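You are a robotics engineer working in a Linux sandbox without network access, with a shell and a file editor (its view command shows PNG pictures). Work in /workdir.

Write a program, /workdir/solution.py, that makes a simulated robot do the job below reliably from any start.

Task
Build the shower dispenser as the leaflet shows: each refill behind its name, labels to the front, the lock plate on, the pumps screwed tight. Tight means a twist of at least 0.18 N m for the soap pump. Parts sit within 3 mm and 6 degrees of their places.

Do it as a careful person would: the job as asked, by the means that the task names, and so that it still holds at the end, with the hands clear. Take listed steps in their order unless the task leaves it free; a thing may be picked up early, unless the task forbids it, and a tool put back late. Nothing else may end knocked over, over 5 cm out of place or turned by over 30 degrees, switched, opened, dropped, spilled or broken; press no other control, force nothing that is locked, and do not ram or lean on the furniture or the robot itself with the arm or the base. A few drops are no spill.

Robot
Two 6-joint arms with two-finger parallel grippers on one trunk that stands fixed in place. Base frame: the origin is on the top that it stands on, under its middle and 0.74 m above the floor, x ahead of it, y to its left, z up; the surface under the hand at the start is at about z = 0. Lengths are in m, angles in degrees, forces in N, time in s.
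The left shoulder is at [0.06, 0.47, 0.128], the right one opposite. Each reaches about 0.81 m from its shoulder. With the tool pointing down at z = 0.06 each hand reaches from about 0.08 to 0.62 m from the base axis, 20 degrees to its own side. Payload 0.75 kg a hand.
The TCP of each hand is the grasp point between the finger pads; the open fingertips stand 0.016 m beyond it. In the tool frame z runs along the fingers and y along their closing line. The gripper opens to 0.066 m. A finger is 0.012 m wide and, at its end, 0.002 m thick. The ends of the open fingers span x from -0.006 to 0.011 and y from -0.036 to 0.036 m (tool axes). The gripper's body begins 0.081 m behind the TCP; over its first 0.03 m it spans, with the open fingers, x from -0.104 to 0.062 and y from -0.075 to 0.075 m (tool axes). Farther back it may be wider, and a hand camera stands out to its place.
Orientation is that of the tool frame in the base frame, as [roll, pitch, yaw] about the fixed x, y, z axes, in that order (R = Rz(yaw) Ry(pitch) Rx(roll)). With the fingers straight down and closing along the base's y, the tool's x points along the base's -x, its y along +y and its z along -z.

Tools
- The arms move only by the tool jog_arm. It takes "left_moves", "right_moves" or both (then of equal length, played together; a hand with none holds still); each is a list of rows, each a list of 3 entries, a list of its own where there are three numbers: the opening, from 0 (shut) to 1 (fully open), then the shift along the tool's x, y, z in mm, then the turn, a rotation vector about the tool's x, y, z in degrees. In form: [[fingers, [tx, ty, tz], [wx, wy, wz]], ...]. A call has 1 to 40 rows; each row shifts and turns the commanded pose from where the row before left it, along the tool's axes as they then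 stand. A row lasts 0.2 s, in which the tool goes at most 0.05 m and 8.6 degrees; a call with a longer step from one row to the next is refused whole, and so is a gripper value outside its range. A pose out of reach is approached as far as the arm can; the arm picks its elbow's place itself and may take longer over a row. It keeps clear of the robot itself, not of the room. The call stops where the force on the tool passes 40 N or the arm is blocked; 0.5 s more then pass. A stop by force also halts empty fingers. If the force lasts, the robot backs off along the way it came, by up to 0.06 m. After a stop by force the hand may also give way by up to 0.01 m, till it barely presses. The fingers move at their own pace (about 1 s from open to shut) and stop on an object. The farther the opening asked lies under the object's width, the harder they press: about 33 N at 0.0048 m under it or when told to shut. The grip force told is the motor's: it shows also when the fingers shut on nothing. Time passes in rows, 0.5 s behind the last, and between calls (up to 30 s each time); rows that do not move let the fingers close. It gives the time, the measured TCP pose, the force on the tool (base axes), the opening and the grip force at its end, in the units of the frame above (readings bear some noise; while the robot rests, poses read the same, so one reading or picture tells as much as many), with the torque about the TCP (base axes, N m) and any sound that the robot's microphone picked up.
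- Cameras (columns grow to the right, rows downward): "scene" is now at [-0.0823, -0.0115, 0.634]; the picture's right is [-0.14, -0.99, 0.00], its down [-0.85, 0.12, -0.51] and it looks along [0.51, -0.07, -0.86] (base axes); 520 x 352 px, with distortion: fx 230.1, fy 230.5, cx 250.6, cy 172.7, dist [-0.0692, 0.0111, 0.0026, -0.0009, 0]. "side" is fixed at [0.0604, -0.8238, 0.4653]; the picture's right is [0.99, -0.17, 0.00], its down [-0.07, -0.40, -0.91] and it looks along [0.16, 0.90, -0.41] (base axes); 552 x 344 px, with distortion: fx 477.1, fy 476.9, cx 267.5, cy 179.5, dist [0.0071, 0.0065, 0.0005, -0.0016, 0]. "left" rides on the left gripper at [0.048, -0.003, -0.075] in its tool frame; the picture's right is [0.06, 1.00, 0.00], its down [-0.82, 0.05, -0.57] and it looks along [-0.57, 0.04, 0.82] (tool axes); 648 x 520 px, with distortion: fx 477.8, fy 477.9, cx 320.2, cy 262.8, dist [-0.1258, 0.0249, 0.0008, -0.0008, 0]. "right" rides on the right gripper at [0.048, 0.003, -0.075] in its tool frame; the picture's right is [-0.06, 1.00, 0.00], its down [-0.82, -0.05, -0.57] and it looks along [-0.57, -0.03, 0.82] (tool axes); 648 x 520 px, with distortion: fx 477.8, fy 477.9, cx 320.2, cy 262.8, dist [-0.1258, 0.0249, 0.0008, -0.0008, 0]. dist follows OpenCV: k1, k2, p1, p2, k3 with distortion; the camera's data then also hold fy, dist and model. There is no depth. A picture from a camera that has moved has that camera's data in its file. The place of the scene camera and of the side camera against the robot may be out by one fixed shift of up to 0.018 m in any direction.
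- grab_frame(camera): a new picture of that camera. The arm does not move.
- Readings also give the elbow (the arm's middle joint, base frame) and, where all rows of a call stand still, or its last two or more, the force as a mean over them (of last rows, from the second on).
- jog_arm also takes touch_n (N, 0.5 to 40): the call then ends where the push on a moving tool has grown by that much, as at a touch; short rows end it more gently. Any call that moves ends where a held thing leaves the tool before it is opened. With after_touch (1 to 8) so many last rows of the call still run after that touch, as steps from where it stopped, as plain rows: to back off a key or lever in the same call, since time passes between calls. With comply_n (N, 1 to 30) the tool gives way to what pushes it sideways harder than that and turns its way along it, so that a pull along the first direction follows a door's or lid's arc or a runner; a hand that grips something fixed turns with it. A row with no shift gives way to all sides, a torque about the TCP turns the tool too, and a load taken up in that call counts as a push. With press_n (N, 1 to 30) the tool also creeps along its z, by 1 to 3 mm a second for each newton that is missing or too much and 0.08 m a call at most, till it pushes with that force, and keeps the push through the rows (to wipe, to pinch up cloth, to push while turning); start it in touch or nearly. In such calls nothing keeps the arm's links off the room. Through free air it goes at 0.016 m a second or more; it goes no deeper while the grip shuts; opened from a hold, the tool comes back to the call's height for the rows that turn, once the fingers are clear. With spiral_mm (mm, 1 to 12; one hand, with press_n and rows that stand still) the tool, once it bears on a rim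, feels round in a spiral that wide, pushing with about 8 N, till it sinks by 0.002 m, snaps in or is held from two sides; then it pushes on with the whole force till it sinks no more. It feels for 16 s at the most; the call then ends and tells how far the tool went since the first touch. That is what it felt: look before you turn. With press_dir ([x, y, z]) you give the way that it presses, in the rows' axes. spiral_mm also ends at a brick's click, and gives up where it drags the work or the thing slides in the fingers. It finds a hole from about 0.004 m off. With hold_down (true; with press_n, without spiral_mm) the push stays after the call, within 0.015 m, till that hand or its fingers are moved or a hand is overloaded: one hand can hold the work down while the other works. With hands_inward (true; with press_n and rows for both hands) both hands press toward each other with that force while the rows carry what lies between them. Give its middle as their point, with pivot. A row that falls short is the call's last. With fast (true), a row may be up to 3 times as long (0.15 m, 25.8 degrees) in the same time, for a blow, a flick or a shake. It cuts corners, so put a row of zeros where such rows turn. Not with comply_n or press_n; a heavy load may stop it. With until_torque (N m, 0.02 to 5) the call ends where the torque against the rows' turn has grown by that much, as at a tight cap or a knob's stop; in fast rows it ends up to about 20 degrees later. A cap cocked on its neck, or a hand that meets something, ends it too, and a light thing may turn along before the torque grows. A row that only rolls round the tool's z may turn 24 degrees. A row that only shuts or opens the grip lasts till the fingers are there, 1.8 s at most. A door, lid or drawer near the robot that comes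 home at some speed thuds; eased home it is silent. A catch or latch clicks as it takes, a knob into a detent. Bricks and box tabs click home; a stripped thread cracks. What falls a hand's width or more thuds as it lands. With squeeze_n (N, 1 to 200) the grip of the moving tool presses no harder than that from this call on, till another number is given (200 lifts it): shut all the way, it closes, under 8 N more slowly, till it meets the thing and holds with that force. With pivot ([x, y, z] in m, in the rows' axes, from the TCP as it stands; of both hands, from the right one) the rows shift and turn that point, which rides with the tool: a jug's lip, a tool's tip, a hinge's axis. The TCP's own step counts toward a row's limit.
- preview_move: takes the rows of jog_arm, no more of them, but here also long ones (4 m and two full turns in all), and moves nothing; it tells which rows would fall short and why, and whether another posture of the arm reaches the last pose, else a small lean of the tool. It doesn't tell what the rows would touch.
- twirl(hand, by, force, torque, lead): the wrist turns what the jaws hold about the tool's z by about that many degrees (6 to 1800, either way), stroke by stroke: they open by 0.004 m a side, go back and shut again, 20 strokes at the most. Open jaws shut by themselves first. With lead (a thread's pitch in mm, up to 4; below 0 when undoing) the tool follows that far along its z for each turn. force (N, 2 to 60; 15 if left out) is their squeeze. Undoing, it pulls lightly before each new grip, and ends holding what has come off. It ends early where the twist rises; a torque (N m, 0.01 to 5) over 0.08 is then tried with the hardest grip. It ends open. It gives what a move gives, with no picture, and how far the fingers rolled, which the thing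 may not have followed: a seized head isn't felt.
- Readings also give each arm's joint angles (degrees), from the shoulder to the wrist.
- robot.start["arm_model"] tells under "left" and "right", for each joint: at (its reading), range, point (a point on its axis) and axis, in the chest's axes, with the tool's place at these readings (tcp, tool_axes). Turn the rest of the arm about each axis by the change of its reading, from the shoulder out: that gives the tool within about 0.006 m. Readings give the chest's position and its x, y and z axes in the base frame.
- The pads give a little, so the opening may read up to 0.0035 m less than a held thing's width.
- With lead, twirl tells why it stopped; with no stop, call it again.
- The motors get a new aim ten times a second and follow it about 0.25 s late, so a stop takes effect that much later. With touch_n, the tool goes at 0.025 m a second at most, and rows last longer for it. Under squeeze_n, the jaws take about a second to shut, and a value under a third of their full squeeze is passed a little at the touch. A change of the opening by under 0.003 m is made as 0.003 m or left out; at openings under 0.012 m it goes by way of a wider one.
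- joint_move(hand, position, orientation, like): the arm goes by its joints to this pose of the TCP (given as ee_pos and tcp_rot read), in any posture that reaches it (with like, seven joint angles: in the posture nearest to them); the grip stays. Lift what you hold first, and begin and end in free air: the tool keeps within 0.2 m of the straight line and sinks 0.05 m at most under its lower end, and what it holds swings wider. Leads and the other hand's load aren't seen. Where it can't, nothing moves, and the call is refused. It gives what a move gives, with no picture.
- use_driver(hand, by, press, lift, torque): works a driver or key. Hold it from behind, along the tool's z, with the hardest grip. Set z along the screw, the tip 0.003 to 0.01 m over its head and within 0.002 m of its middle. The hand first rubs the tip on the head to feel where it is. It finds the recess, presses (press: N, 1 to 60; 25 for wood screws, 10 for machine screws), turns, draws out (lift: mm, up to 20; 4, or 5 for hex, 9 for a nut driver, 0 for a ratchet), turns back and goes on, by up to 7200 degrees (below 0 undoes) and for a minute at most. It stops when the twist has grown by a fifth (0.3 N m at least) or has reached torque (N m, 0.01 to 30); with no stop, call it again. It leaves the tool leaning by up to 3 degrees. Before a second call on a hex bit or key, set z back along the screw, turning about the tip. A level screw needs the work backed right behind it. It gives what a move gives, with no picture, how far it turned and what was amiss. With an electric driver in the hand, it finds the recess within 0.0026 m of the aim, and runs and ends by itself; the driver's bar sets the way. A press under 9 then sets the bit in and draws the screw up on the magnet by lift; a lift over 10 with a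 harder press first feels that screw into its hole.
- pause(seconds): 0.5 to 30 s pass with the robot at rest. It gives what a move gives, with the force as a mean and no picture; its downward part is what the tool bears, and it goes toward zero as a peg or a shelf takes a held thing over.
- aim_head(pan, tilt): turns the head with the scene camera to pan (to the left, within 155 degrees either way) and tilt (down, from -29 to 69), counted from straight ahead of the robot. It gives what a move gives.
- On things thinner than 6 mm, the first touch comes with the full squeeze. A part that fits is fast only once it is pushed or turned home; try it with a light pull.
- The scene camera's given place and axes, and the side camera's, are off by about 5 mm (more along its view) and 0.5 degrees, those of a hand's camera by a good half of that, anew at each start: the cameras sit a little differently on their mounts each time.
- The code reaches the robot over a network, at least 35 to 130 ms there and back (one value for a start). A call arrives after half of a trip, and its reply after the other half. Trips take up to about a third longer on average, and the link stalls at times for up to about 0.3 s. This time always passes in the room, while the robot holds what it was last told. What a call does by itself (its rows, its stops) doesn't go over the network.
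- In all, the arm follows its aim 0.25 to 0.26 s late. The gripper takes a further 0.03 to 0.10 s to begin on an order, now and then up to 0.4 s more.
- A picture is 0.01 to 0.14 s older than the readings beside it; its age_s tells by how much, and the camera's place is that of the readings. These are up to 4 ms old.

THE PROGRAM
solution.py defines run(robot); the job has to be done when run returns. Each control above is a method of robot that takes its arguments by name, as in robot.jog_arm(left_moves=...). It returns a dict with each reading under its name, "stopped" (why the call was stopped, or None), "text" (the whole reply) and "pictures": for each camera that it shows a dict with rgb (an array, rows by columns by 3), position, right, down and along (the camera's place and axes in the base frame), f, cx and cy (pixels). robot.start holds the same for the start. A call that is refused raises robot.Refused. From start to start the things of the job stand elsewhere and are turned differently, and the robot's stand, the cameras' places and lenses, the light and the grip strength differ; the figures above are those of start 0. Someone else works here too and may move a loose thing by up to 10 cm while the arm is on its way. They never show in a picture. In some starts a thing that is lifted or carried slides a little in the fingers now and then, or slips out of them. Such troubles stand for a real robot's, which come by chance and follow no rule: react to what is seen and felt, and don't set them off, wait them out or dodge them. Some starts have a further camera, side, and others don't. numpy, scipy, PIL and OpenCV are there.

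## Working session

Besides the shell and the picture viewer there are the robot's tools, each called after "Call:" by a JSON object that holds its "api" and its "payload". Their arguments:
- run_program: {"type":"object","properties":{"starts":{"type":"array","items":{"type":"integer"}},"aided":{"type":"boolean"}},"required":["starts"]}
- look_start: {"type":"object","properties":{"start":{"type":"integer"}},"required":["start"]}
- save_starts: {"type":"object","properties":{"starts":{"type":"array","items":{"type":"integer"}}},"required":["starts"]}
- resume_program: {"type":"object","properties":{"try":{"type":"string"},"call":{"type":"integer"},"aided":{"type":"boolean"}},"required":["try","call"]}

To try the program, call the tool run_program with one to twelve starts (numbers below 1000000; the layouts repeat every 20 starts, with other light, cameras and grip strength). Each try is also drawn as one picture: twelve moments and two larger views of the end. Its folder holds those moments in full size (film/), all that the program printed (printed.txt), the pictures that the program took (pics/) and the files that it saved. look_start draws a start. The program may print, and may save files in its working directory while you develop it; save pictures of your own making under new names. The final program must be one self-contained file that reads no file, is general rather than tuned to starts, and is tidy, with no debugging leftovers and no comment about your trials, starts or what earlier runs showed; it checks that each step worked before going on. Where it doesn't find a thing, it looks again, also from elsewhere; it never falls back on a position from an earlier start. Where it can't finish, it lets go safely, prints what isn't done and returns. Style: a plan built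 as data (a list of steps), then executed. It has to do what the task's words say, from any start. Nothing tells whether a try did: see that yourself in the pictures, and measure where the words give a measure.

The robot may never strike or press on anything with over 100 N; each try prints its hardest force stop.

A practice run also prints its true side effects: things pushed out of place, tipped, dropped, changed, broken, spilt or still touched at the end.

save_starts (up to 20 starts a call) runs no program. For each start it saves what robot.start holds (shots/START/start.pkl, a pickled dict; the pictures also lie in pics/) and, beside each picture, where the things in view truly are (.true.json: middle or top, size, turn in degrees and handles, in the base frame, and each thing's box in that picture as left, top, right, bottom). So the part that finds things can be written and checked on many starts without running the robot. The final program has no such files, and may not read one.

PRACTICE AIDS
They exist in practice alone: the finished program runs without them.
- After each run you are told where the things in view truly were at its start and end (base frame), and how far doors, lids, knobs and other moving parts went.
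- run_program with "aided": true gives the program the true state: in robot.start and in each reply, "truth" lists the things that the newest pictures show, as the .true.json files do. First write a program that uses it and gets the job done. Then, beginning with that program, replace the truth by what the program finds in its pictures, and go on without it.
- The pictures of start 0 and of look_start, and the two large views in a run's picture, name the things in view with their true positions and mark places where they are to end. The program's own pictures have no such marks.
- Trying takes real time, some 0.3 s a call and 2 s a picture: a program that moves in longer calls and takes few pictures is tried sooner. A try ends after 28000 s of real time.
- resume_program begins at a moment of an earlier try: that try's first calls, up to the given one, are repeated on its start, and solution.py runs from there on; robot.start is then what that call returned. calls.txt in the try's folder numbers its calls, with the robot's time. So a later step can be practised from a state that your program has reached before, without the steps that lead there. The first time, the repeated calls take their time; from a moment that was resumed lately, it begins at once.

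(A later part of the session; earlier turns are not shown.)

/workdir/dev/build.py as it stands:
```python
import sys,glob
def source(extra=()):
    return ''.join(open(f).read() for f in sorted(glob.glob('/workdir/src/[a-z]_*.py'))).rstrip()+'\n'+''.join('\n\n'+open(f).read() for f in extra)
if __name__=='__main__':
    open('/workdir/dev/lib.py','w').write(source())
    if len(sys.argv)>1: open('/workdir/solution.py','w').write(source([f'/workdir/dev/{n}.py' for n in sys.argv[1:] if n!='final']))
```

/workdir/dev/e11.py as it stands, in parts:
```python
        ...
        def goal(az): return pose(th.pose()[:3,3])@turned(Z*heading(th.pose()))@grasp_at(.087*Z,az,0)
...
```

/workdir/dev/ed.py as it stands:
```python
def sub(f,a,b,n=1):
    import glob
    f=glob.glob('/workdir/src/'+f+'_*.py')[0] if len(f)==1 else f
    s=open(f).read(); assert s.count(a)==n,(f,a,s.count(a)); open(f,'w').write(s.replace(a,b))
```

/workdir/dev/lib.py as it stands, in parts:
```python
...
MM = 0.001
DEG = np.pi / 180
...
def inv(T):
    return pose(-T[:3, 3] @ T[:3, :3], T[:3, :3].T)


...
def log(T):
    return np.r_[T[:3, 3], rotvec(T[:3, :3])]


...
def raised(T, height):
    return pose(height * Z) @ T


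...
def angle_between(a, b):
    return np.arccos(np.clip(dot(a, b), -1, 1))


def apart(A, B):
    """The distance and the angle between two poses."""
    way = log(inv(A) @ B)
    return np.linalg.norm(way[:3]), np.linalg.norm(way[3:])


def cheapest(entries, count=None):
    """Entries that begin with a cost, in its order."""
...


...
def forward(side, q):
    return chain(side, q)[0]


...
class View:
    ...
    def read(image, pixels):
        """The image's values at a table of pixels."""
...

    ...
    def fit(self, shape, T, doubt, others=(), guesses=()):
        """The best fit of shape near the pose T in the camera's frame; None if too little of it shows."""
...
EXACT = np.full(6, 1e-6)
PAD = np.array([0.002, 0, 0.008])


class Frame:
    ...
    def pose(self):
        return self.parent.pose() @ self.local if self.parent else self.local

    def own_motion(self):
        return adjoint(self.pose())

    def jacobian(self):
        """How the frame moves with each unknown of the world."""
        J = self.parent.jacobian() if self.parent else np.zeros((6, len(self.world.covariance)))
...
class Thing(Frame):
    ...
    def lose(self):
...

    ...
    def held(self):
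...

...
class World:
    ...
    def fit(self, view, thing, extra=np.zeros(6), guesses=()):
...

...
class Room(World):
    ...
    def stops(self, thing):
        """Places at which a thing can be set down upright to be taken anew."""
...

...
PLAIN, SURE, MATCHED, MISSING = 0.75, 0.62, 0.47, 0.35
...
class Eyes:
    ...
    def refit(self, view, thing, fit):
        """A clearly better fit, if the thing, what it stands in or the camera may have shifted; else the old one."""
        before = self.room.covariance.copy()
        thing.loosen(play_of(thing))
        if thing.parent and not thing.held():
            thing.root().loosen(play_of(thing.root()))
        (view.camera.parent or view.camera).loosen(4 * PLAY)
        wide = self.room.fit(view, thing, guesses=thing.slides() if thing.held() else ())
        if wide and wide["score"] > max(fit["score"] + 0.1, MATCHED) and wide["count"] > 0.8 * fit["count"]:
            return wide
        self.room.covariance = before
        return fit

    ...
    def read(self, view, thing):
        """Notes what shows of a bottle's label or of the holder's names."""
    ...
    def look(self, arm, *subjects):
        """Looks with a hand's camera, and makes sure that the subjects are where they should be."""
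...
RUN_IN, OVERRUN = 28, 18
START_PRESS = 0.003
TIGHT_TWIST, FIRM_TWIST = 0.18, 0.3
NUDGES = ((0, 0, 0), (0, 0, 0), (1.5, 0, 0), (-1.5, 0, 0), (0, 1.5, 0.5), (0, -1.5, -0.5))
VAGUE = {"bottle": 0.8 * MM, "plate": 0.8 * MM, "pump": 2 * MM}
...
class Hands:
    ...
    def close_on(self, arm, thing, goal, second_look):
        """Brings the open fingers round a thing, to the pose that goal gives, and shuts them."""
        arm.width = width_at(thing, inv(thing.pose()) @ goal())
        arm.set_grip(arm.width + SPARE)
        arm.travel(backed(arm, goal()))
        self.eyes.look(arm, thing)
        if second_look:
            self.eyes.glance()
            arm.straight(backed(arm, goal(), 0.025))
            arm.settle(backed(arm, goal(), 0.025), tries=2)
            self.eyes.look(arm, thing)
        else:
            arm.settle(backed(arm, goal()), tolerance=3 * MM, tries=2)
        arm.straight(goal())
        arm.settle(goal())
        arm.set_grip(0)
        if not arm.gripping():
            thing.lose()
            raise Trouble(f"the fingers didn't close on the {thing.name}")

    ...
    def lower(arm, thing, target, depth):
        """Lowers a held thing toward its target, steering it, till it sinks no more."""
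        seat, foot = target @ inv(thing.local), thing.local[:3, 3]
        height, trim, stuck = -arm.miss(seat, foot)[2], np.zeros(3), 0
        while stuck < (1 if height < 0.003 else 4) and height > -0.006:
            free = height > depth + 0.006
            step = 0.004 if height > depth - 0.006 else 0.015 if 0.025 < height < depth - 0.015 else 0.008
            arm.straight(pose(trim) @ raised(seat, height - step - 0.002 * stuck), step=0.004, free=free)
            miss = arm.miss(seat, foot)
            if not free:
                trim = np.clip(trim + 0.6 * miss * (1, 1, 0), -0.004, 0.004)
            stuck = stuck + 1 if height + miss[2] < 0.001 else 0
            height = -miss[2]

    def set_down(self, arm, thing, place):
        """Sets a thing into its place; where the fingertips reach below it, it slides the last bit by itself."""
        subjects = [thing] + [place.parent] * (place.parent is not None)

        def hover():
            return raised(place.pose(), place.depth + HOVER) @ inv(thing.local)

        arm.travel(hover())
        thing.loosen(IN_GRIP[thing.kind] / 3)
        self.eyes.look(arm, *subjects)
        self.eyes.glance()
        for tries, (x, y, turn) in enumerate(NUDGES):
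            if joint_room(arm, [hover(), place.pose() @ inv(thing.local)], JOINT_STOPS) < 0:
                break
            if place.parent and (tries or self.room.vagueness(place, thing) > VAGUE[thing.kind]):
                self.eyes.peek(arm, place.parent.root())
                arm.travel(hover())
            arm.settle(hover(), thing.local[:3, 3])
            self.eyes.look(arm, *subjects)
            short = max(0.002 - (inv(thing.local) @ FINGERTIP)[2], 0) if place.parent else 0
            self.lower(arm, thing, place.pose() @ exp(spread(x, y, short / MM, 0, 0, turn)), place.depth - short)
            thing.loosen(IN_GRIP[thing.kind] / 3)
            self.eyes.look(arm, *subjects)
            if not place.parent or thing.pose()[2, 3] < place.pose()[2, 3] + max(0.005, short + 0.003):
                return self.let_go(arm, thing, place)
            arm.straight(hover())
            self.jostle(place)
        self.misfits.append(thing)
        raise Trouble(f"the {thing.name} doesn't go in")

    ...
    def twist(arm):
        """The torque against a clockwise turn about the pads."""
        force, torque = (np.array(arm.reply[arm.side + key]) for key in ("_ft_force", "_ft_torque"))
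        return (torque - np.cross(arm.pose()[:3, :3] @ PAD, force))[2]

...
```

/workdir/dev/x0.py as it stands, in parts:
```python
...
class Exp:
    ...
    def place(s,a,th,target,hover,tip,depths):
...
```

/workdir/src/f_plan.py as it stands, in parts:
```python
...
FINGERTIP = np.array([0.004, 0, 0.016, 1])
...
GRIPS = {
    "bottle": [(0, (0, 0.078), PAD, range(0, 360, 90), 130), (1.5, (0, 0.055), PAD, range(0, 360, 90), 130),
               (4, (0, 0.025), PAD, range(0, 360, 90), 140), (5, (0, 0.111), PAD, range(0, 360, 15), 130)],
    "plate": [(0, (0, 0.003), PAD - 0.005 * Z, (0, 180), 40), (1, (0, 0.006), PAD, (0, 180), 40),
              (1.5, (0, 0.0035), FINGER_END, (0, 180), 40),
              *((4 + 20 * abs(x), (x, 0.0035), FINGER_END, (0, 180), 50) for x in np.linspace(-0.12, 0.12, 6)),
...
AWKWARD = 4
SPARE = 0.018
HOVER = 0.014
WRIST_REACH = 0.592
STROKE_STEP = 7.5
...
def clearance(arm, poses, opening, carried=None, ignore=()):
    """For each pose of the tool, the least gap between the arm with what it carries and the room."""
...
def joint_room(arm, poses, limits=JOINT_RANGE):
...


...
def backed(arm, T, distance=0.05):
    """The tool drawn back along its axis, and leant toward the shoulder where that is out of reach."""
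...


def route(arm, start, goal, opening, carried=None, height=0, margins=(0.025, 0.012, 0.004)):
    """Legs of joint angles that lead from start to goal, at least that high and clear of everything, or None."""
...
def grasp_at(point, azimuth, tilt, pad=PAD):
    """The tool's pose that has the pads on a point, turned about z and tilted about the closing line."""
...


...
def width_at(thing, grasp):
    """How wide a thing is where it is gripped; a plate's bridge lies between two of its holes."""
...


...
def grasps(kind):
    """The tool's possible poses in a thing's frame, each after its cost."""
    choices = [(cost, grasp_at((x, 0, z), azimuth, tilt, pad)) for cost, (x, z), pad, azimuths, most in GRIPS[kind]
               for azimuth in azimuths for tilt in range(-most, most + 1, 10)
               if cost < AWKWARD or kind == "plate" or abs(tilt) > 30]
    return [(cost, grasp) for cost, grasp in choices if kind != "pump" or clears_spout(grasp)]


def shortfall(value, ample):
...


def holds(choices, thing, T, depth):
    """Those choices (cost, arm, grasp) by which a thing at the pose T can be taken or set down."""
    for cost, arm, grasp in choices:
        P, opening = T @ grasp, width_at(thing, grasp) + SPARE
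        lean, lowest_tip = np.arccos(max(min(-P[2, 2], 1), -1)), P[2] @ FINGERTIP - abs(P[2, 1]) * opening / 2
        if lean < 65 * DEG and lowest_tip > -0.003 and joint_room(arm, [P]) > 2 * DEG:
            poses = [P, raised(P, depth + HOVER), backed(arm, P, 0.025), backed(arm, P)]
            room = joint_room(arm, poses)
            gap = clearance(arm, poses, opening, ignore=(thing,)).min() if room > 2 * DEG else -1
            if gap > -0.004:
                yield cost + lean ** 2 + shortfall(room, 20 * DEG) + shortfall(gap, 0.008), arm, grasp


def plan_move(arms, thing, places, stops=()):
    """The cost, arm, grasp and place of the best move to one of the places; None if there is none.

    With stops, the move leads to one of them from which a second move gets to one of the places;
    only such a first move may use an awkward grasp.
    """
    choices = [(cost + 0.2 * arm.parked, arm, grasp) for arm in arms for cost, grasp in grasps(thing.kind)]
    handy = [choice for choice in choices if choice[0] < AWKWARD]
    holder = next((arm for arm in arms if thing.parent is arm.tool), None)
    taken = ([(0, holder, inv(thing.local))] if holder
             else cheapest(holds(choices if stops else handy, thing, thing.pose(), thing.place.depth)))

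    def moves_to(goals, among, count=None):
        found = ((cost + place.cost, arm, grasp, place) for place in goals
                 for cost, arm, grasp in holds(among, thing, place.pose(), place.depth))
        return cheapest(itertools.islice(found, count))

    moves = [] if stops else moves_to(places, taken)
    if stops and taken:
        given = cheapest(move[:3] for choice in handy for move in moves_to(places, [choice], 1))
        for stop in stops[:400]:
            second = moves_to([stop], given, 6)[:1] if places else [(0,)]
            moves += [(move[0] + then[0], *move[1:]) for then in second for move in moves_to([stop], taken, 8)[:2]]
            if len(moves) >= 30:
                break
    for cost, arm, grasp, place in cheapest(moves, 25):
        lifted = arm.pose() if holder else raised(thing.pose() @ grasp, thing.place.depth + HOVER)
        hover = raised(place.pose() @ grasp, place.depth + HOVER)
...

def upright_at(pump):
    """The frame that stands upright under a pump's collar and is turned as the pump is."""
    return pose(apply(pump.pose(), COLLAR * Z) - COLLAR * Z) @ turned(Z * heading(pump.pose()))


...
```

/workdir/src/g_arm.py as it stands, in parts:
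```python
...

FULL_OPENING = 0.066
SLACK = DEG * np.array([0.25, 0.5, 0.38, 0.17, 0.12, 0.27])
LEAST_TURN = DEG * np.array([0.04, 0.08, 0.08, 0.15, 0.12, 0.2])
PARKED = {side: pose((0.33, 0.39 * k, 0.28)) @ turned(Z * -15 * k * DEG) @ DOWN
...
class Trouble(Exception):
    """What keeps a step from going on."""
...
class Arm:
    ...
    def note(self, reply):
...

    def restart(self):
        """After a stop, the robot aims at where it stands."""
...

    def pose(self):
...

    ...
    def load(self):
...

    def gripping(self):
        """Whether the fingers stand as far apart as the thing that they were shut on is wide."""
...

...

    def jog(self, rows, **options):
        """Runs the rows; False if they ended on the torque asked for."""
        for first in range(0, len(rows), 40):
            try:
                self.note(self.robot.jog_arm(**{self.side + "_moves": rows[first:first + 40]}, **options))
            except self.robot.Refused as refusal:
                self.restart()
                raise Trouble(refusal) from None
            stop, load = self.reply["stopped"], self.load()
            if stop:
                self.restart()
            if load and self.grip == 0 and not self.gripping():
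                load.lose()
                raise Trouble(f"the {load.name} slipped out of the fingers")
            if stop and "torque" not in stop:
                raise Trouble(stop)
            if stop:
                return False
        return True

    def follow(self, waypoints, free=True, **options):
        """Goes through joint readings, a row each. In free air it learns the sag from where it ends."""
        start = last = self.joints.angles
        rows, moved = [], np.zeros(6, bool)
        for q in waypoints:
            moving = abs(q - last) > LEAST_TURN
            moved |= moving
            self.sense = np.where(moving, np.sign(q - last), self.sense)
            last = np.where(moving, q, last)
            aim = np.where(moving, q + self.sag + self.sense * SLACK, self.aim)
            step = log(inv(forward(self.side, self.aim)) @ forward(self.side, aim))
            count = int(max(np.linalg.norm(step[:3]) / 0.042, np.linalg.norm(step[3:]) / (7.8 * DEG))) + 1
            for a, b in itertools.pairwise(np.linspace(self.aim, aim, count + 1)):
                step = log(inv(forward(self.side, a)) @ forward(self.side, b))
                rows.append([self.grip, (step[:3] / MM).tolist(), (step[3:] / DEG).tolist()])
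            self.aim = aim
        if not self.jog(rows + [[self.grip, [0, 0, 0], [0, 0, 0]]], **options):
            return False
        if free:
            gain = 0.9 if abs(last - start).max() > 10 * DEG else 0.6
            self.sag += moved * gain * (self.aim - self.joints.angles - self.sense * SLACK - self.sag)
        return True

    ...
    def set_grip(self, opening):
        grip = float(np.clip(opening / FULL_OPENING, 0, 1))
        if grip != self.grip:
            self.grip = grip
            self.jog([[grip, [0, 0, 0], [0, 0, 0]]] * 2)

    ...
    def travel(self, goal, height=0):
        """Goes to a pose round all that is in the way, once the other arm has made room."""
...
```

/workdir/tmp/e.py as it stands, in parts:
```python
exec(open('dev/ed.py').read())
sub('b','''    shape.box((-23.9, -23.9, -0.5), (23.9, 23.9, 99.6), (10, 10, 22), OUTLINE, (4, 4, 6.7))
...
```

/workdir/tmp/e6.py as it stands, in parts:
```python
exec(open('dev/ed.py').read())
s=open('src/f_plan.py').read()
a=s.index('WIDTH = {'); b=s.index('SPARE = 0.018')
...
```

```bash
cd /workdir && export OMP_NUM_THREADS=1 OPENBLAS_NUM_THREADS=1; (time python tmp/sl.py pump 0) > tmp/sl_pump.txt 2>&1 & (cd /workdir; time python dev/t8.py 0 10 ) > tmp/t8.txt 2>&1; wait; cat tmp/sl_pump.txt tmp/t8.txt
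```

```text
start0 389 tilt  -9 ref 0.81 n54 (moved 1.9 from 0.75) slide 9.5 -2.4 | narrow 0.34 10.9 | grid 0.81 0.1 n54 | rand 0.67 9.1 0.6s
start0 396 tilt  -5 ref 0.85 n61 (moved 1.5 from 0.80) slide 6.8 0.0 | narrow 0.49 2.2 | grid 0.85 0.0 n61 | rand 0.84 0.0 0.6s
start0 410 tilt  -6 ref 0.79 n55 (moved 1.2 from 0.79) slide 7.5 2.3 | narrow 0.42 5.0 | grid 0.79 0.0 n55 | rand 0.62 14.7 0.6s
start0 493 tilt -19 ref 0.85 n50 (moved 1.1 from 0.78) slide 6.3 1.1 | narrow 0.54 6.2 | grid 0.84 0.0 n50 | rand 0.67 4.8 0.6s
start11 223 tilt -32 ref 0.66 n54 (moved 0.7 from 0.69) slide 0.0 3.4 | narrow 0.66 2.8 | grid 0.69 2.8 n53 | rand 0.69 2.8 0.6s
start11 227 tilt -32 ref 0.71 n56 (moved 1.7 from 0.71) slide 9.6 -2.0 | narrow 0.51 8.0 | grid 0.73 5.5 n65 | rand 0.59 10.7 0.6s
start11 231 tilt -32 ref 0.74 n56 (moved 1.2 from 0.72) slide 0.0 -3.2 | narrow 0.73 5.4 | grid 0.75 0.1 n56 | rand 0.72 5.3 0.6s
start11 234 tilt -32 ref 0.71 n56 (moved 1.4 from 0.67) slide 4.5 -4.9 | narrow 0.53 6.5 | grid 0.71 0.1 n56 | rand 0.64 5.0 0.6s
start14 430 tilt   9 ref 0.78 n92 (moved 0.5 from 0.57) slide 10.2 4.1 | narrow 0.35 8.0 | grid 0.76 0.0 n92 | rand 0.50 2.9 0.6s
start3 563 tilt -10 ref 0.82 n56 (moved 1.0 from 0.80) slide 7.9 -0.0 | narrow 0.50 7.2 | grid 0.82 0.0 n56 | rand 0.70 6.9 0.6s
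start5 235 tilt -30 ref 0.80 n58 (moved 1.4 from 0.75) slide 3.5 2.1 | narrow 0.59 3.8 | grid 0.66 5.5 n60 | rand 0.66 5.5 0.6s
start5 240 tilt -30 ref 0.78 n58 (moved 1.3 from 0.75) slide 6.4 5.5 | narrow 0.31 9.0 | grid 0.63 2.9 n57 | rand 0.50 12.5 0.6s
start5 519 tilt  -1 ref 0.76 n70 (moved 0.8 from 0.70) slide 0.0 3.6 | narrow 0.73 1.6 | grid 0.77 0.1 n70 | rand 0.76 0.0 0.6s
start9 240 tilt  37 ref 0.93 n97 (moved 11.1 from 0.61) slide 8.9 0.0 | narrow 0.30 8.1 | grid 0.92 0.0 n97 | rand 0.92 0.0 0.7s
start9 306 tilt  38 ref 0.93 n93 (moved 14.2 from 0.62) slide 0.0 -1.4 | narrow 0.92 0.1 | grid 0.93 0.1 n94 | rand 0.93 0.1 0.6s
start9 360 tilt  39 ref 0.89 n93 (moved 15.1 from 0.56) slide 0.0 -0.2 | narrow 0.88 0.0 | grid 0.87 0.1 n92 | rand 0.87 0.1 0.6s
start9 378 tilt  39 ref 0.88 n92 (moved 15.6 from 0.52) slide 9.7 0.0 | narrow 0.26 9.5 | grid 0.89 0.2 n92 | rand 0.89 0.2 0.6s
start9 402 tilt  39 ref 0.86 n91 (moved 15.9 from 0.57) slide 8.8 3.6 | narrow 0.23 8.6 | grid 0.89 0.1 n91 | rand 0.89 0.1 0.7s
start9 528 tilt  38 ref 0.89 n98 (moved 8.7 from 0.55) slide 4.0 0.5 | narrow 0.85 0.0 | grid 0.89 0.0 n98 | rand 0.89 0.0 0.7s
start9 582 tilt  37 ref 0.92 n97 (moved 13.1 from 0.58) slide 4.5 0.0 | narrow 0.86 0.0 | grid 0.92 0.1 n97 | rand 0.91 0.0 0.7s
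start9 606 tilt  37 ref 0.92 n98 (moved 13.9 from 0.61) slide 0.0 0.0 | narrow 0.92 0.0 | grid 0.92 0.0 n98 | rand 0.92 0.0 0.6s
start9 636 tilt  38 ref 0.92 n95 (moved 15.6 from 0.54) slide 9.3 0.0 | narrow 0.38 9.2 | grid 0.91 0.0 n94 | rand 0.91 0.0 0.6s
start9 648 tilt  38 ref 0.91 n94 (moved 15.8 from 0.57) slide 0.0 5.0 | narrow 0.86 0.2 | grid 0.91 0.0 n94 | rand 0.91 0.0 0.7s
start9 660 tilt  38 ref 0.89 n94 (moved 15.9 from 0.55) slide 0.0 -0.0 | narrow 0.90 0.0 | grid 0.90 0.0 n94 | rand 0.90 0.0 0.7s
start9 678 tilt  38 ref 0.90 n94 (moved 15.6 from 0.52) slide 6.3 -1.3 | narrow 0.80 0.2 | grid 0.91 0.0 n94 | rand 0.90 0.0 0.7s
start9 708 tilt  38 ref 0.89 n94 (moved 16.1 from 0.57) slide 5.2 -0.9 | narrow 0.81 0.1 | grid 0.89 0.0 n94 | rand 0.89 0.1 0.7s
start9 732 tilt  38 ref 0.91 n91 (moved 17.7 from 0.51) slide 0.0 0.0 | narrow 0.91 0.0 | grid 0.90 0.0 n91 | rand 0.90 0.0 0.8s
start9 744 tilt  39 ref 0.89 n91 (moved 18.4 from 0.48) slide 9.9 -0.0 | narrow 0.38 8.9 | grid 0.87 0.0 n91 | rand 0.87 0.0 0.8s
start9 750 tilt  39 ref 0.86 n91 (moved 18.4 from 0.50) slide 0.0 0.0 | narrow 0.86 0.0 | grid 0.85 0.0 n91 | rand 0.85 0.0 0.7s
start9 762 tilt  39 ref 0.88 n91 (moved 19.9 from 0.47) slide 11.0 -3.9 | narrow 0.30 9.4 | grid 0.86 0.0 n91 | rand 0.86 0.0 0.7s
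start9 768 tilt  40 ref 0.86 n91 (moved 19.7 from 0.48) slide 8.3 1.1 | narrow 0.30 8.7 | grid 0.85 0.0 n91 | rand 0.85 0.0 0.7s
start9 780 tilt  40 ref 0.89 n80 (moved 21.7 from 0.44) slide 8.0 -0.0 | narrow 0.25 7.8 | grid 0.88 0.0 n79 | rand 0.88 0.0 0.8s
start9 786 tilt  40 ref 0.86 n79 (moved 21.8 from 0.43) slide 6.2 4.8 | narrow 0.63 0.4 | grid 0.88 0.0 n79 | rand 0.86 0.0 0.7s
start9 828 tilt  40 ref 0.90 n78 (moved 28.9 from 0.46) slide 7.7 -0.0 | narrow 0.30 8.0 | grid 0.90 0.0 n78 | rand 0.90 0.1 0.7s
start9 960 tilt  38 ref 0.92 n98 (moved 7.9 from 0.52) slide 4.0 5.3 | narrow 0.81 0.3 | grid 0.92 0.1 n98 | rand 0.91 0.0 0.7s
84

real	2m9.761s
user	2m7.030s
sys	0m1.547s
120 le 93/53 ho 88/44 pu 75/51 sh 84/ 0 bo 79/ 0 co 84/35 lo 78/47 pu 87/ 0 pu 85/ 0 pu 83/ 0
121 le 83/44 ho 92/55 pu 79/56 sh 82/ 0 bo 82/ 0 co 84/37 lo 76/44 pu 87/ 0 pu 86/ 0 pu 84/ 0
122 le 90/56 ho 81/45 pu 76/55 sh 78/23 bo 83/ 0 co 86/38 lo 83/47 pu 86/ 0 pu 85/ 0 pu 83/ 0
123 le 91/75 ho 84/30 pu 79/41 sh 73/38 bo 83/ 0 co 83/35 lo 78/43 pu 86/ 0 pu 86/ 0 pu 85/ 0
124 le 85/58 ho 83/47 pu 67/56 sh 81/22 bo 71/ 0 co 85/39 lo 79/45 pu 87/ 0 pu 87/ 0 pu 85/ 0
125 le 96/61 ho 88/55 pu 82/56 sh 82/18 bo 80/21 co 82/36 lo 84/39 pu 83/ 0 pu 80/ 0 pu 79/ 0
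126 le 96/59 ho 83/52 pu 79/59 sh 75/ 0 bo 69/ 0 co 81/39 lo 76/46 pu 87/ 0 pu 85/ 0 pu 85/ 0
127 le 98/52 ho 89/25 pu 81/52 sh 88/28 bo 70/ 0 co 81/37 lo 75/44 pu 87/ 0 pu 86/ 0 pu 86/ 0
128 le 89/59 ho 81/42 pu 77/50 sh 76/ 0 bo 81/ 0 co 77/37 lo 75/40 pu 87/ 0 pu 87/ 0 pu 84/ 0
129 le 91/57 ho 88/53 pu 80/57 sh 77/54 bo 73/ 0 co 84/39 lo 82/44 pu 85/ 0 pu 85/ 0 pu 82/ 0

real	4m17.408s
user	4m1.355s
sys	0m19.349s
```

```bash
cd /workdir && export OMP_NUM_THREADS=1 OPENBLAS_NUM_THREADS=1 && python - <<'E'
exec(open('dev/ed.py').read())
# refit margin
sub('h','''        if wide and wide["score"] > max(fit["score"] + 0.1, MATCHED) and wide["count"] > 0.8 * fit["count"]:
''','''        least = max(fit["score"] + (0.04 if thing.held() else 0.1), MATCHED)
        if wide and wide["score"] > least and wide["count"] > 0.8 * fit["count"]:
''')
# pump grasps that hide the tube
sub('f','''    """The tool's possible poses in a thing's frame, each after its cost."""
    choices = [(cost, grasp_at((x, 0, z), azimuth, tilt, pad)) for cost, (x, z), pad, azimuths, most in GRIPS[kind]
               for azimuth in azimuths for tilt in range(-most, most + 1, 10)
               if cost < AWKWARD or kind == "plate" or abs(tilt) > 30]
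''','''    """The tool's possible poses in a thing's frame, each after its cost; some tilts hide a pump's tube."""
    choices = [(cost + 0.5 * (kind == "pump" and tilt < -20), grasp_at((x, 0, z), azimuth, tilt, pad))
               for cost, (x, z), pad, azimuths, most in GRIPS[kind]
               for azimuth in azimuths for tilt in range(-most, most + 1, 10)
               if cost < AWKWARD or kind == "plate" or abs(tilt) > 30]
''')
# lower
sub('i','''        while stuck < (1 if height < 0.003 else 4) and height > -0.006:
''','''        while stuck < (1 if height < 0.003 or arm.wrench()[0][2] > MOST_PUSH else 4) and height > -0.006:
''')
sub('i','''START_PRESS = 0.003
''','''START_PRESS = 0.003
MOST_PUSH = 15
''')
sub('i','''        force, torque = (np.array(arm.reply[arm.side + key]) for key in ("_ft_force", "_ft_torque"))
''','''        force, torque = arm.wrench()
''')
sub('i','''            if not place.parent or thing.pose()[2, 3] < place.pose()[2, 3] + max(0.005, short + 0.003):
''','''            if not place.parent or -0.006 < thing.pose()[2, 3] - place.pose()[2, 3] < max(0.005, short + 0.003):
''')
# jog
s=open('src/g_arm.py').read()
a=s.index('    def jog(self'); b=s.index('        if free:\n')
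s=s[:a]+'''    def wrench(self):
        return [np.array(self.reply[self.side + key]) for key in ("_ft_force", "_ft_torque")]

    def steps(self, aims):
        """The tool's shift (mm) and turn (degrees) from each of these joint angles to the next."""
        poses = [forward(self.side, q) for q in aims]
        return np.array([log(inv(a) @ b).reshape(2, 3) / [[MM], [DEG]] for a, b in itertools.pairwise(poses)])

    def jog(self, aims, **options):
        """Aims at these joint angles, a row each; False if that ended on the torque asked for."""
        for first in range(0, len(aims), MOST_ROWS):
            some = aims[first:first + MOST_ROWS]
            rows = [[self.grip, *step] for step in self.steps([self.aim, *some]).round(6).tolist()]
            try:
                self.note(self.robot.jog_arm(**{self.side + "_moves": rows}, **options))
            except self.robot.Refused as refusal:
                raise Trouble(refusal) from None
            self.aim, load = some[-1], self.load()
            stop = self.reply["stopped"] or ("out of reach" in self.reply["text"] and "the arm fell short")
            if stop:
                self.restart()
            if load and self.grip == 0 and not self.gripping():
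                load.lose()
                raise Trouble(f"the {load.name} slipped out of the fingers")
            if stop and "torque" not in stop:
                raise Trouble(stop)
            if stop:
                return False
        return True

    def follow(self, waypoints, free=True, **options):
        """Goes through joint readings. In free air it learns the sag from where it ends."""
        start = last = self.joints.angles
        aims, moved = [self.aim], np.zeros(6, bool)
        for q in waypoints:
            moving = abs(q - last) > LEAST_TURN
            moved |= moving
            self.sense = np.where(moving, np.sign(q - last), self.sense)
            last = np.where(moving, q, last)
            aim = np.where(moving, q + self.sag + self.sense * SLACK, aims[-1])
            splits = (np.linspace(aims[-1], aim, count) for count in itertools.count(2))
            aims += list(next(way for way in splits if (np.linalg.norm(self.steps(way), axis=2) < ROW).all())[1:])
        if not self.jog(aims[1:] + aims[-1:], **options):
            return False
'''+s[b:]
s=s.replace('''            self.jog([[grip, [0, 0, 0], [0, 0, 0]]] * 2)''','''            self.jog([self.aim] * 2)''')
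s=s.replace('''FULL_OPENING = 0.066
''','''FULL_OPENING = 0.066
MOST_ROWS, ROW = 40, (42, 7.8)
''')
open('src/g_arm.py','w').write(s)
# relay
s=open('src/f_plan.py').read()
a=s.index('def holds('); b=s.index('def upright_at(')
s=s[:a]+'''def holds(choices, thing, T, depth):
    """Those choices (cost, arm, grasp, ...) by which a thing at the pose T can be taken or set down."""
    for cost, arm, grasp, *more in choices:
        P, opening = T @ grasp, width_at(thing, grasp) + SPARE
        lean, lowest_tip = angle_between(P[:3, 2], -Z), P[2] @ FINGERTIP - abs(P[2, 1]) * opening / 2
        if lean < 65 * DEG and lowest_tip > -0.003 and joint_room(arm, [P]) > 2 * DEG:
            poses = [P, raised(P, depth + HOVER), backed(arm, P, 0.025), backed(arm, P)]
            room = joint_room(arm, poses)
            gap = clearance(arm, poses, opening, ignore=(thing,)).min() if room > 2 * DEG else -1
            if gap > -0.004:
                yield cost + lean ** 2 + shortfall(room, 20 * DEG) + shortfall(gap, 0.008), arm, grasp, *more


def plan_move(arms, thing, places, stops=()):
    """The cost, arm, grasp and place of the best move to one of the places; None if there is none.

    With stops, the move leads to one of them from which a second move gets to one of the places;
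    only such a first move may use an awkward grasp.
    """
    choices = [(cost + 0.2 * arm.parked, arm, grasp) for arm in arms for cost, grasp in grasps(thing.kind)]
    handy = [choice for choice in choices if choice[0] < AWKWARD]
    holder = next((arm for arm in arms if thing.parent is arm.tool), None)
    taken = ([(0, holder, inv(thing.local))] if holder
             else cheapest(holds(choices if stops else handy, thing, thing.pose(), thing.place.depth)))

    def moves_to(goals, among, count=None):
        found = ((cost + place.cost, *how, place) for place in goals
                 for cost, *how in holds(among, thing, place.pose(), place.depth))
        return cheapest(itertools.islice(found, count))

    def passable(arm, grasp, place, source=None):
        start = source.hover() if source else raised(thing.pose(), 0 if holder else thing.place.depth + HOVER)
        return route(arm, start @ grasp, place.hover() @ grasp, width_at(thing, grasp), (thing, inv(grasp)))

    @functools.cache
    def leads_on(stop):
        return stop not in onward or any(passable(*move[1:]) for move in onward[stop][:3])

    moves, onward = [] if stops else moves_to(places, taken), {}
    if stops and taken:
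        given = cheapest(move for choice in handy for move in moves_to(places, [choice], 1))
        for stop in stops[:400]:
            if places:
                onward[stop] = moves_to([stop], given, 6)
            for then in onward.get(stop, [(0,)])[:1]:
                moves += [(move[0] + then[0], *move[1:]) for move in moves_to([stop], taken, 8)[:2]]
            if len(moves) >= 30:
                break
    first, again = itertools.tee(move for move in cheapest(moves, 25) if passable(*move[1:]))
    return next((move for move in first if leads_on(move[3])), None) or next(again, None)


'''+s[b:]
s=s.replace('HOVER = 0.014\n','')
open('src/f_plan.py','w').write(s)
sub('d','''        return self.parent.pose() @ self.local if self.parent else self.local


class Thing''','''        return self.parent.pose() @ self.local if self.parent else self.local

    def hover(self):
        return raised(self.pose(), self.depth + HOVER)


class Thing''')
sub('d','''PAD = np.array([0.002, 0, 0.008])
''','''PAD = np.array([0.002, 0, 0.008])
HOVER = 0.014
''')
sub('i','''            return raised(place.pose(), place.depth + HOVER) @ inv(thing.local)
''','''            return place.hover() @ inv(thing.local)
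''')
sub('i','''        arm.travel(backed(arm, goal()))
        self.eyes.look(arm, thing)
        if second_look:''','''        planned = goal()
        arm.travel(backed(arm, planned))
        self.eyes.look(arm, thing)
        if apart(planned, goal())[1] > 20 * DEG:
            raise Trouble(f"the {thing.name} is turned otherwise than it seemed")
        if second_look:''')
E
python dev/build.py; grep -n "jog\b\|\.jog(" dev/*.py | grep -v "^dev/lib" | grep -v "^dev/old"; cat dev/t7.py; cat dev/dbg.py dev/spy.py
```

```text
dev/drop.py:18:            try: s.jog([[0,[0,0,0],[0,0,0]]]*3)
dev/e5.py:11:            a.jog(rows+[[1,[0,0,0],[0,0,0]]]); return (a.aim-a.joints.angles)/DEG
exec(open('/workdir/dev/mock.py').read())
def show(m): return 'NONE' if m is None else '%s%.0f@%.0f/%.1f'%(m[1].side[0],angle_between(m[2][:3,2],-Z)/DEG,apply(m[2],PAD)[2]/MM,m[0])
for d in sorted(glob.glob('/workdir/runs/01[67]_start*'))[int(sys.argv[1]):int(sys.argv[2])]:
    w,arms=truth_room(d); out=[]; t0=time.time()
    def do(th,places):
        m=plan_move(arms,th,places); s=show(m)
        if m is None or m[0]>3:
            r=plan_move(arms,th,places,w.stops(th)); s+='(relay '+show(r)+')'
        out.append(s); th.put(m[3] if m else places[0])
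    order=sorted(w.bottles,key=lambda b:w.pocket(w.pocket_of[b.name],0).pose()[1,3])
    for b in order: do(b,[w.pocket(w.pocket_of[b.name],0)])
    out.append('|'); do(w.plate,[w.plate_seat(k) for k in (0,np.pi)])
    for b,p in zip(order[::-1],sorted(w.pumps,key=lambda p:p.parent is None)):
        out.append('|'); do(p,[w.neck(b,8*DEG)]); left=690; S=[]
        while left>0 and len(S)<14:
            s=plan_stroke(arms,p,left)
            if s is None: S.append('NONE'); break
            S.append('%s%.0f:%.0f'%(s[0].side[0],angle_between(s[1][:3,2],-Z)/DEG,s[2])); left-=s[2]; p.local=p.local@turned(-Z*s[2]*DEG)
        s=plan_stroke(arms,p,55,30); S.append('F '+('NONE' if s is None else '%s%.0f:%.0f'%(s[0].side[0],angle_between(s[1][:3,2],-Z)/DEG,s[2]))); p.local=p.local@turned(-Z*30*DEG)
        out.append(' '.join(S))
    print(d[-3:],' '.join(out),'%.0fs'%(time.time()-t0),flush=True)
import pickle,time,traceback
np.set_printoptions(precision=2,suppress=True,linewidth=200)
OFF={'dispenser holder':(0,0,.07),'shampoo refill':(0,0,.06),'conditioner refill':(0,0,.06),'body wash refill':(0,0,.06),'lock plate':(0,0,.003),'soap pump':(0,-.0065,.058),'pump stand':(0,0,.037)}
def tpose(t):
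    R=rot(Z*DEG*t['yaw']); return pose(np.array(t['centre'])-R@OFF[t['name']],R)
def md(d): return np.r_[d[:3]/MM,d[3:]/DEG]
class Logged:
    def __init__(s,robot): s.r=robot; s.start=robot.start; s.Refused=robot.Refused; s.log=[('start',{},robot.start)]; s.truth=robot.start.get('truth')
    def __getattr__(s,name):
        def f(**k):
            o=getattr(s.r,name)(**k); s.log.append((name,k,o))
            if name=='grab_frame' and 'truth' in o: s.truth=o['truth']
            if o.get('stopped'): print('  #',len(s.log)-1,name,'STOP',o['stopped'])
            for l in o.get('text','').split('\n'):
                if 'sound' in l.lower() or 'heard' in l.lower(): print('  #',len(s.log)-1,l)
            return o
        return f
    def save(s,pics=True):
        for n,k,o in s.log:
            for p in o.get('pictures',{}).values(): p['rgb']=np.asarray(p['rgb'],np.uint8) if pics and 'rgb' in p else None
        pickle.dump(s.log,open('log.pkl','wb'))
def draw(view,world,scale=1.5):
    im=(255*view.light[...,::-1]**(.6/2.2)).astype(np.uint8)
    im=cv2.resize(im,None,fx=scale,fy=scale,interpolation=cv2.INTER_CUBIC)
    for t in world.things():
        if not len(t.shape.table): continue
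        e=view.outline(t.shape,world.relation(t,view.camera)[0],world.screens(view,t))
        for u in e['pixels']: cv2.circle(im,tuple(np.round(((u+.5)*scale-.5)*8).astype(int)),8,(0,0,255),-1,cv2.LINE_AA,3)
    return im
import builtins
_F=open('spy.txt','w')
def print(*a,**k): builtins.print(*a,file=_F,flush=True)
NAMES={'holder':'dispenser holder','plate':'lock plate','pump':'soap pump','stand':'pump stand'}
def _err(th):
    n=NAMES.get(th.kind,th.name+' refill'); ts=[t for t in (_R.truth or []) if t['name']==n]
    if not ts: return ''
    c=apply(th.pose(),OFF[n]); t=min(ts,key=lambda t:np.linalg.norm(c-t['centre'])); per=90 if th.kind=='bottle' else 360 if th.kind=='pump' else 180
    return '{%.1f %.1f %.1f %.1f t%.0f/%d}'%(*((c-t['centre'])/MM),(heading(th.pose())/DEG-t['yaw']+per/2)%per-per/2,angle_between(th.pose()[:3,2],Z)/DEG,t['tilt'])
def _n(): return '#%d'%(len(_R.log)-1)
def spy(cls,name,after=None,before=None):
    f=getattr(cls,name); static=isinstance(cls.__dict__[name],staticmethod)
    def g(*a,**k):
        if before: before(*a,**k)
        o=f(*a,**k)
        if after: after(o,*a,**k)
        return o
    setattr(cls,name,staticmethod(g) if static else g)
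def _track(o,s,view,doubted=()):
    print(_n(),'  see',' '.join('%s%s %.2f%s'%('*'*(t in doubted),t.name[:5],v,_err(t) if t in doubted else '') for t,v in o.items()))
    cv2.imwrite('v%03d.jpg'%(len(_R.log)-1),draw(view,s.room,1))
spy(Eyes,'track',_track)
spy(Eyes,'detect',lambda o,s,v,t,c=False:print(_n(),'  detect',t.name+'+'*c,'%.2f'%o[0],o[1] and (o[1].parent and o[1].parent.name,apply(v.camera.pose()@o[2]['pose'],t.shape.centre())/MM,'askew'*(o[1].sigma is ASKEW),round(angle_between((v.camera.pose()@o[2]['pose'])[:3,2],Z)/DEG))))
spy(Hands,'shed',None,lambda s,a,t:print(_n(),'SHED',t.name))
spy(Job,'take',lambda o,s,st:o or print('FAILED',st.name),lambda s,st:print(_n(),'t=%.0f cpu=%.0f'%(max(o.get('time_s',0) for _,_,o in _R.log[-9:]),time.process_time()),'STEP',st.name))
spy(Job,'assembly_plan',None,lambda s:print(' signs',s.eyes.signs,'ink',{b.name:{f:np.round(v,2).tolist() for f,v in i.items()} for b,i in s.room.ink.items()},'offsets',[a.joints.offsets/DEG for a in s.arms]))
spy(Hands,'pick',lambda o,s,a,t,g:print(_n(),'  picked',a.opening,'in hand',md(log(g@t.local))),lambda s,a,t,g:print(_n(),' pick',t.name,a.side,'tilt %.0f'%(angle_between(g[:3,2],-Z)/DEG)))
spy(Hands,'set_down',lambda o,s,a,t,p:print(_n(),'  set',md(log(inv(p.pose())@t.pose()))),lambda s,a,t,p:print(_n(),' set_down',t.name,'on',p.parent and p.parent.name,p.pose()[:3,3]/MM))
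spy(Hands,'lower',lambda o,a,t,T,d:print(_n(),'  lowered',md(log(inv(T)@t.pose())),a.reply[a.side+'_ft_force']),lambda a,t,T,d:print(_n(),'  lower from',md(log(inv(T)@t.pose()))))
_lk=Eyes.look
def _look(s,arm,*sub):
    th=arm.load(); a=th and th.local
    o=_lk(s,arm,*sub)
    if th and (np.linalg.norm(apply(inv(th.local),PAD)-apply(inv(a),PAD))>.0025 or apart(a,th.local)[1]>4*DEG): print(_n(),'SLID',th.name,(apply(inv(th.local),PAD)-apply(inv(a),PAD))/MM,'%.0f'%(apart(a,th.local)[1]/DEG))
    return o
Eyes.look=_look
spy(Eyes,'peek',None,lambda s,a,b:print(_n(),'  peek'))
spy(World,'vagueness',lambda o,*a:print(_n(),'  vague %.2f'%(o/MM)))
spy(Hands,'twist',lambda o,a:_TW.append(round(float(o),2)))
_TW=[]
def _screw(o,s,b):
    print(_n(),'  stroke',[a.side for a in s.arms if not a.parked],'now %.0f'%s.screwed(b),'guess %.0f'%s.threads[b].turn,'z %.1f'%(s.room.pump_on(b).local[2,3]/MM),'tight',s.threads[b].tight,_TW); _TW.clear()
spy(Hands,'screw',_screw)
_run=run
def run(robot):
    global _R
    _R=Logged(robot)
    try: _run(_R)
    except Exception: traceback.print_exc(file=_F); builtins.print('CRASH')
    finally:
        _R.save(False); print('END calls',len(_R.log),'cpu %.0f'%time.process_time()); _F.close(); builtins.print(*open('spy.txt').read().split('\n')[-3:])
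```

```bash
cd /workdir && export OMP_NUM_THREADS=1 OPENBLAS_NUM_THREADS=1 && sed -i 's/try: s.jog(\[\[0,\[0,0,0\],\[0,0,0\]\]\]\*3)/try: s.jog([s.aim]*3)/' dev/drop.py && (python dev/t7.py 0 10 > tmp/a.txt 2>&1 & python dev/t7.py 10 20 > tmp/b.txt 2>&1; wait; cat tmp/a.txt tmp/b.txt)
```

```text
120 r40@78/1.2 l30@78/0.7 l10@78/0.3 | r0@-2/0.4 | r30@87/0.8 r0:322 r0:322 r0:45 F r0:55 | r0@87/0.3 r0:315 r0:322 r0:52 F r0:55 | r0@87/0.2 r0:322 r0:322 r0:45 F r0:55 12s
121 NONE(relay l0@78/2.3) l30@78/0.7 l10@78/0.5 | r0@-2/0.4 | r20@87/0.7 l10:172 l10:172 l10:172 l10:172 F r10:55 | r10@87/0.3 r0:322 r0:322 r0:45 F r0:55 | r0@87/0.2 r0:322 r0:322 r0:45 F r0:55 14s
122 l30@78/0.7 l10@78/0.6 l0@78/0.2 | r10@-2/0.5 | l60@87/2.5 r0:322 r0:322 l0:45 F l0:55 | r10@87/0.3 r0:315 r0:322 r0:52 F r0:55 | r0@87/0.2 r0:315 r10:322 r0:52 F r0:55 11s
123 r30@78/0.8 NONE(relay l0@78/2.6) l20@78/0.4 | r0@-2/0.4 | r20@87/0.5 r0:322 r0:322 r0:45 F r0:55 | r0@87/0.2 r0:322 r0:322 r0:45 F r0:55 | r0@87/0.2 r0:322 r0:322 r0:45 F r0:55 13s
124 l30@78/0.8 l10@78/0.3 l0@78/0.2 | r10@-2/0.5 | r50@87/3.4(relay r0@87/1.9) l0:240 l0:322 l0:128 F l0:55 | r20@87/0.9 r10:158 l20:150 l30:158 r10:128 r10:98 F r10:55 | r0@87/0.3 r0:315 r0:322 r0:52 F r0:55 13s
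125 l10@78/0.3 l10@78/0.3 l0@78/0.2 | l30@-1/1.8 | r30@87/0.7 l0:248 l0:330 l0:112 F l0:55 | r10@87/0.3 r0:300 r0:322 r0:68 F l0:55 | r0@87/0.2 r0:300 r0:322 r0:68 F r0:55 12s
126 r40@78/1.2 l30@78/0.7 l10@78/0.3 | r0@-2/0.4 | r20@87/0.6 l10:180 l10:180 l10:180 l10:150 F l0:55 | r0@87/0.2 r0:322 r0:322 r0:45 F r0:55 | r0@87/0.2 r0:330 r0:330 r0:30 F r0:55 11s
127 l30@78/0.8 l10@78/0.3 l0@78/0.2 | r10@-2/0.5 | r40@87/1.2 l0:270 l0:330 l0:90 F l0:55 | r20@87/0.4 l0:270 l0:322 l0:98 F l0:55 | r10@87/0.3 r0:330 r0:330 r0:30 F r0:55 11s
128 l20@78/0.4 l0@78/0.2 l0@78/0.2 | l10@-2/0.5 | r60@87/3.6(relay r0@87/2.6) l0:248 l0:322 l0:120 F l0:55 | r40@87/1.2 l0:255 l0:322 l0:112 F l0:55 | r10@87/0.3 r0:322 r0:322 r0:45 F r0:55 12s
129 l10@78/0.3 l0@78/0.2 l0@78/0.2 | l0@-2/0.4 | r40@87/1.2 l0:248 l0:322 l0:120 F l0:55 | r20@87/0.5 l0:255 l0:330 l0:105 F l0:55 | r10@87/0.3 r0:322 r0:322 r0:45 F r0:55 11s
130 l30@78/1.1 l10@78/0.3 l0@78/0.2 | r0@-2/0.4 | r50@87/3.2(relay r0@87/1.4) l0:240 l0:322 l0:128 F l0:55 | r10@87/0.3 r0:300 r0:322 r0:68 F r0:55 | r0@87/0.2 r0:308 r0:330 r0:52 F r0:55 14s
131 r50@78/2.2 l20@78/0.4 l0@78/0.2 | r0@-2/0.4 | r30@87/1.1 l0:262 l0:322 l0:105 F l0:55 | r10@87/0.3 r0:315 r0:322 r0:52 F r0:55 | r0@87/0.2 r0:322 r0:322 r0:45 F r0:55 11s
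132 l40@78/1.6 l20@78/0.5 l10@78/0.3 | r0@-2/0.4 | r40@87/1.2 l0:262 l0:330 l0:98 F l0:55 | r10@87/0.3 r0:322 r0:322 r0:45 F r0:55 | r0@87/0.2 r0:322 r0:330 r0:38 F r0:55 10s
133 NONE(relay l0@78/2.9) l30@78/1.0 l10@78/0.3 | r10@-2/0.5 | r30@87/0.8 l20:150 l20:150 l20:150 r30:120 l20:120 F l20:55 | r20@87/0.4 r0:322 r0:322 r0:45 F r0:55 | r0@87/0.2 r0:330 r0:330 r0:30 F r0:55 13s
134 r40@78/3.1(relay l0@78/1.4) l30@78/0.7 l10@78/0.3 | r0@-2/0.4 | r20@87/0.5 l10:150 l20:165 r10:120 r10:172 r10:82 F r10:55 | r10@87/0.3 r0:322 r0:322 r0:45 F r0:55 | r0@87/0.2 r0:322 r0:322 r0:45 F r0:55 14s
135 l10@78/0.3 l0@78/0.2 l10@78/0.3 | l0@-2/0.4 | r40@87/1.2 l0:255 l0:330 l0:105 F l0:55 | r20@87/0.4 l0:262 l0:330 l0:98 F l0:55 | NONE(relay r50@87/2.6) r0:322 r0:322 r0:45 F r0:55 15s
136 l30@78/0.9 l10@78/0.3 l10@78/0.3 | r0@-2/0.4 | r30@87/0.7 l0:262 l0:322 l0:105 F l0:55 | r10@87/0.3 r0:322 r0:322 r0:45 F r0:55 | r0@87/0.2 r0:322 r0:322 r0:45 F r0:55 11s
137 r30@78/1.3 l20@78/0.5 l0@78/0.2 | r0@-2/0.4 | r20@87/0.4 r0:315 r0:322 l0:52 F l0:55 | r0@87/0.2 r0:322 r0:322 r0:45 F r0:55 | r0@87/0.2 r0:322 r0:322 r0:45 F r0:55 11s
138 l30@78/0.7 l10@78/0.3 l10@78/0.4 | r0@-2/0.4 | r20@87/0.7 l0:292 l0:322 l0:75 F l0:55 | r10@87/0.3 r0:322 r0:322 r0:45 F r0:55 | r0@87/0.2 r0:322 r10:322 r0:45 F r0:55 11s
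139 l30@78/0.7 l10@78/0.3 l10@78/0.3 | r10@-2/0.5 | r40@87/1.2 l0:248 l0:322 l0:120 F l0:55 | r20@87/0.4 l20:158 l20:158 l20:158 r10:128 r10:90 F r10:55 | r10@87/0.3 r0:322 r0:322 r0:45 F r0:55 11s
```

```bash
cd /workdir && python dev/build.py dbg spy && cp solution.py dev/old/024.py
```

```text
(no output)
```

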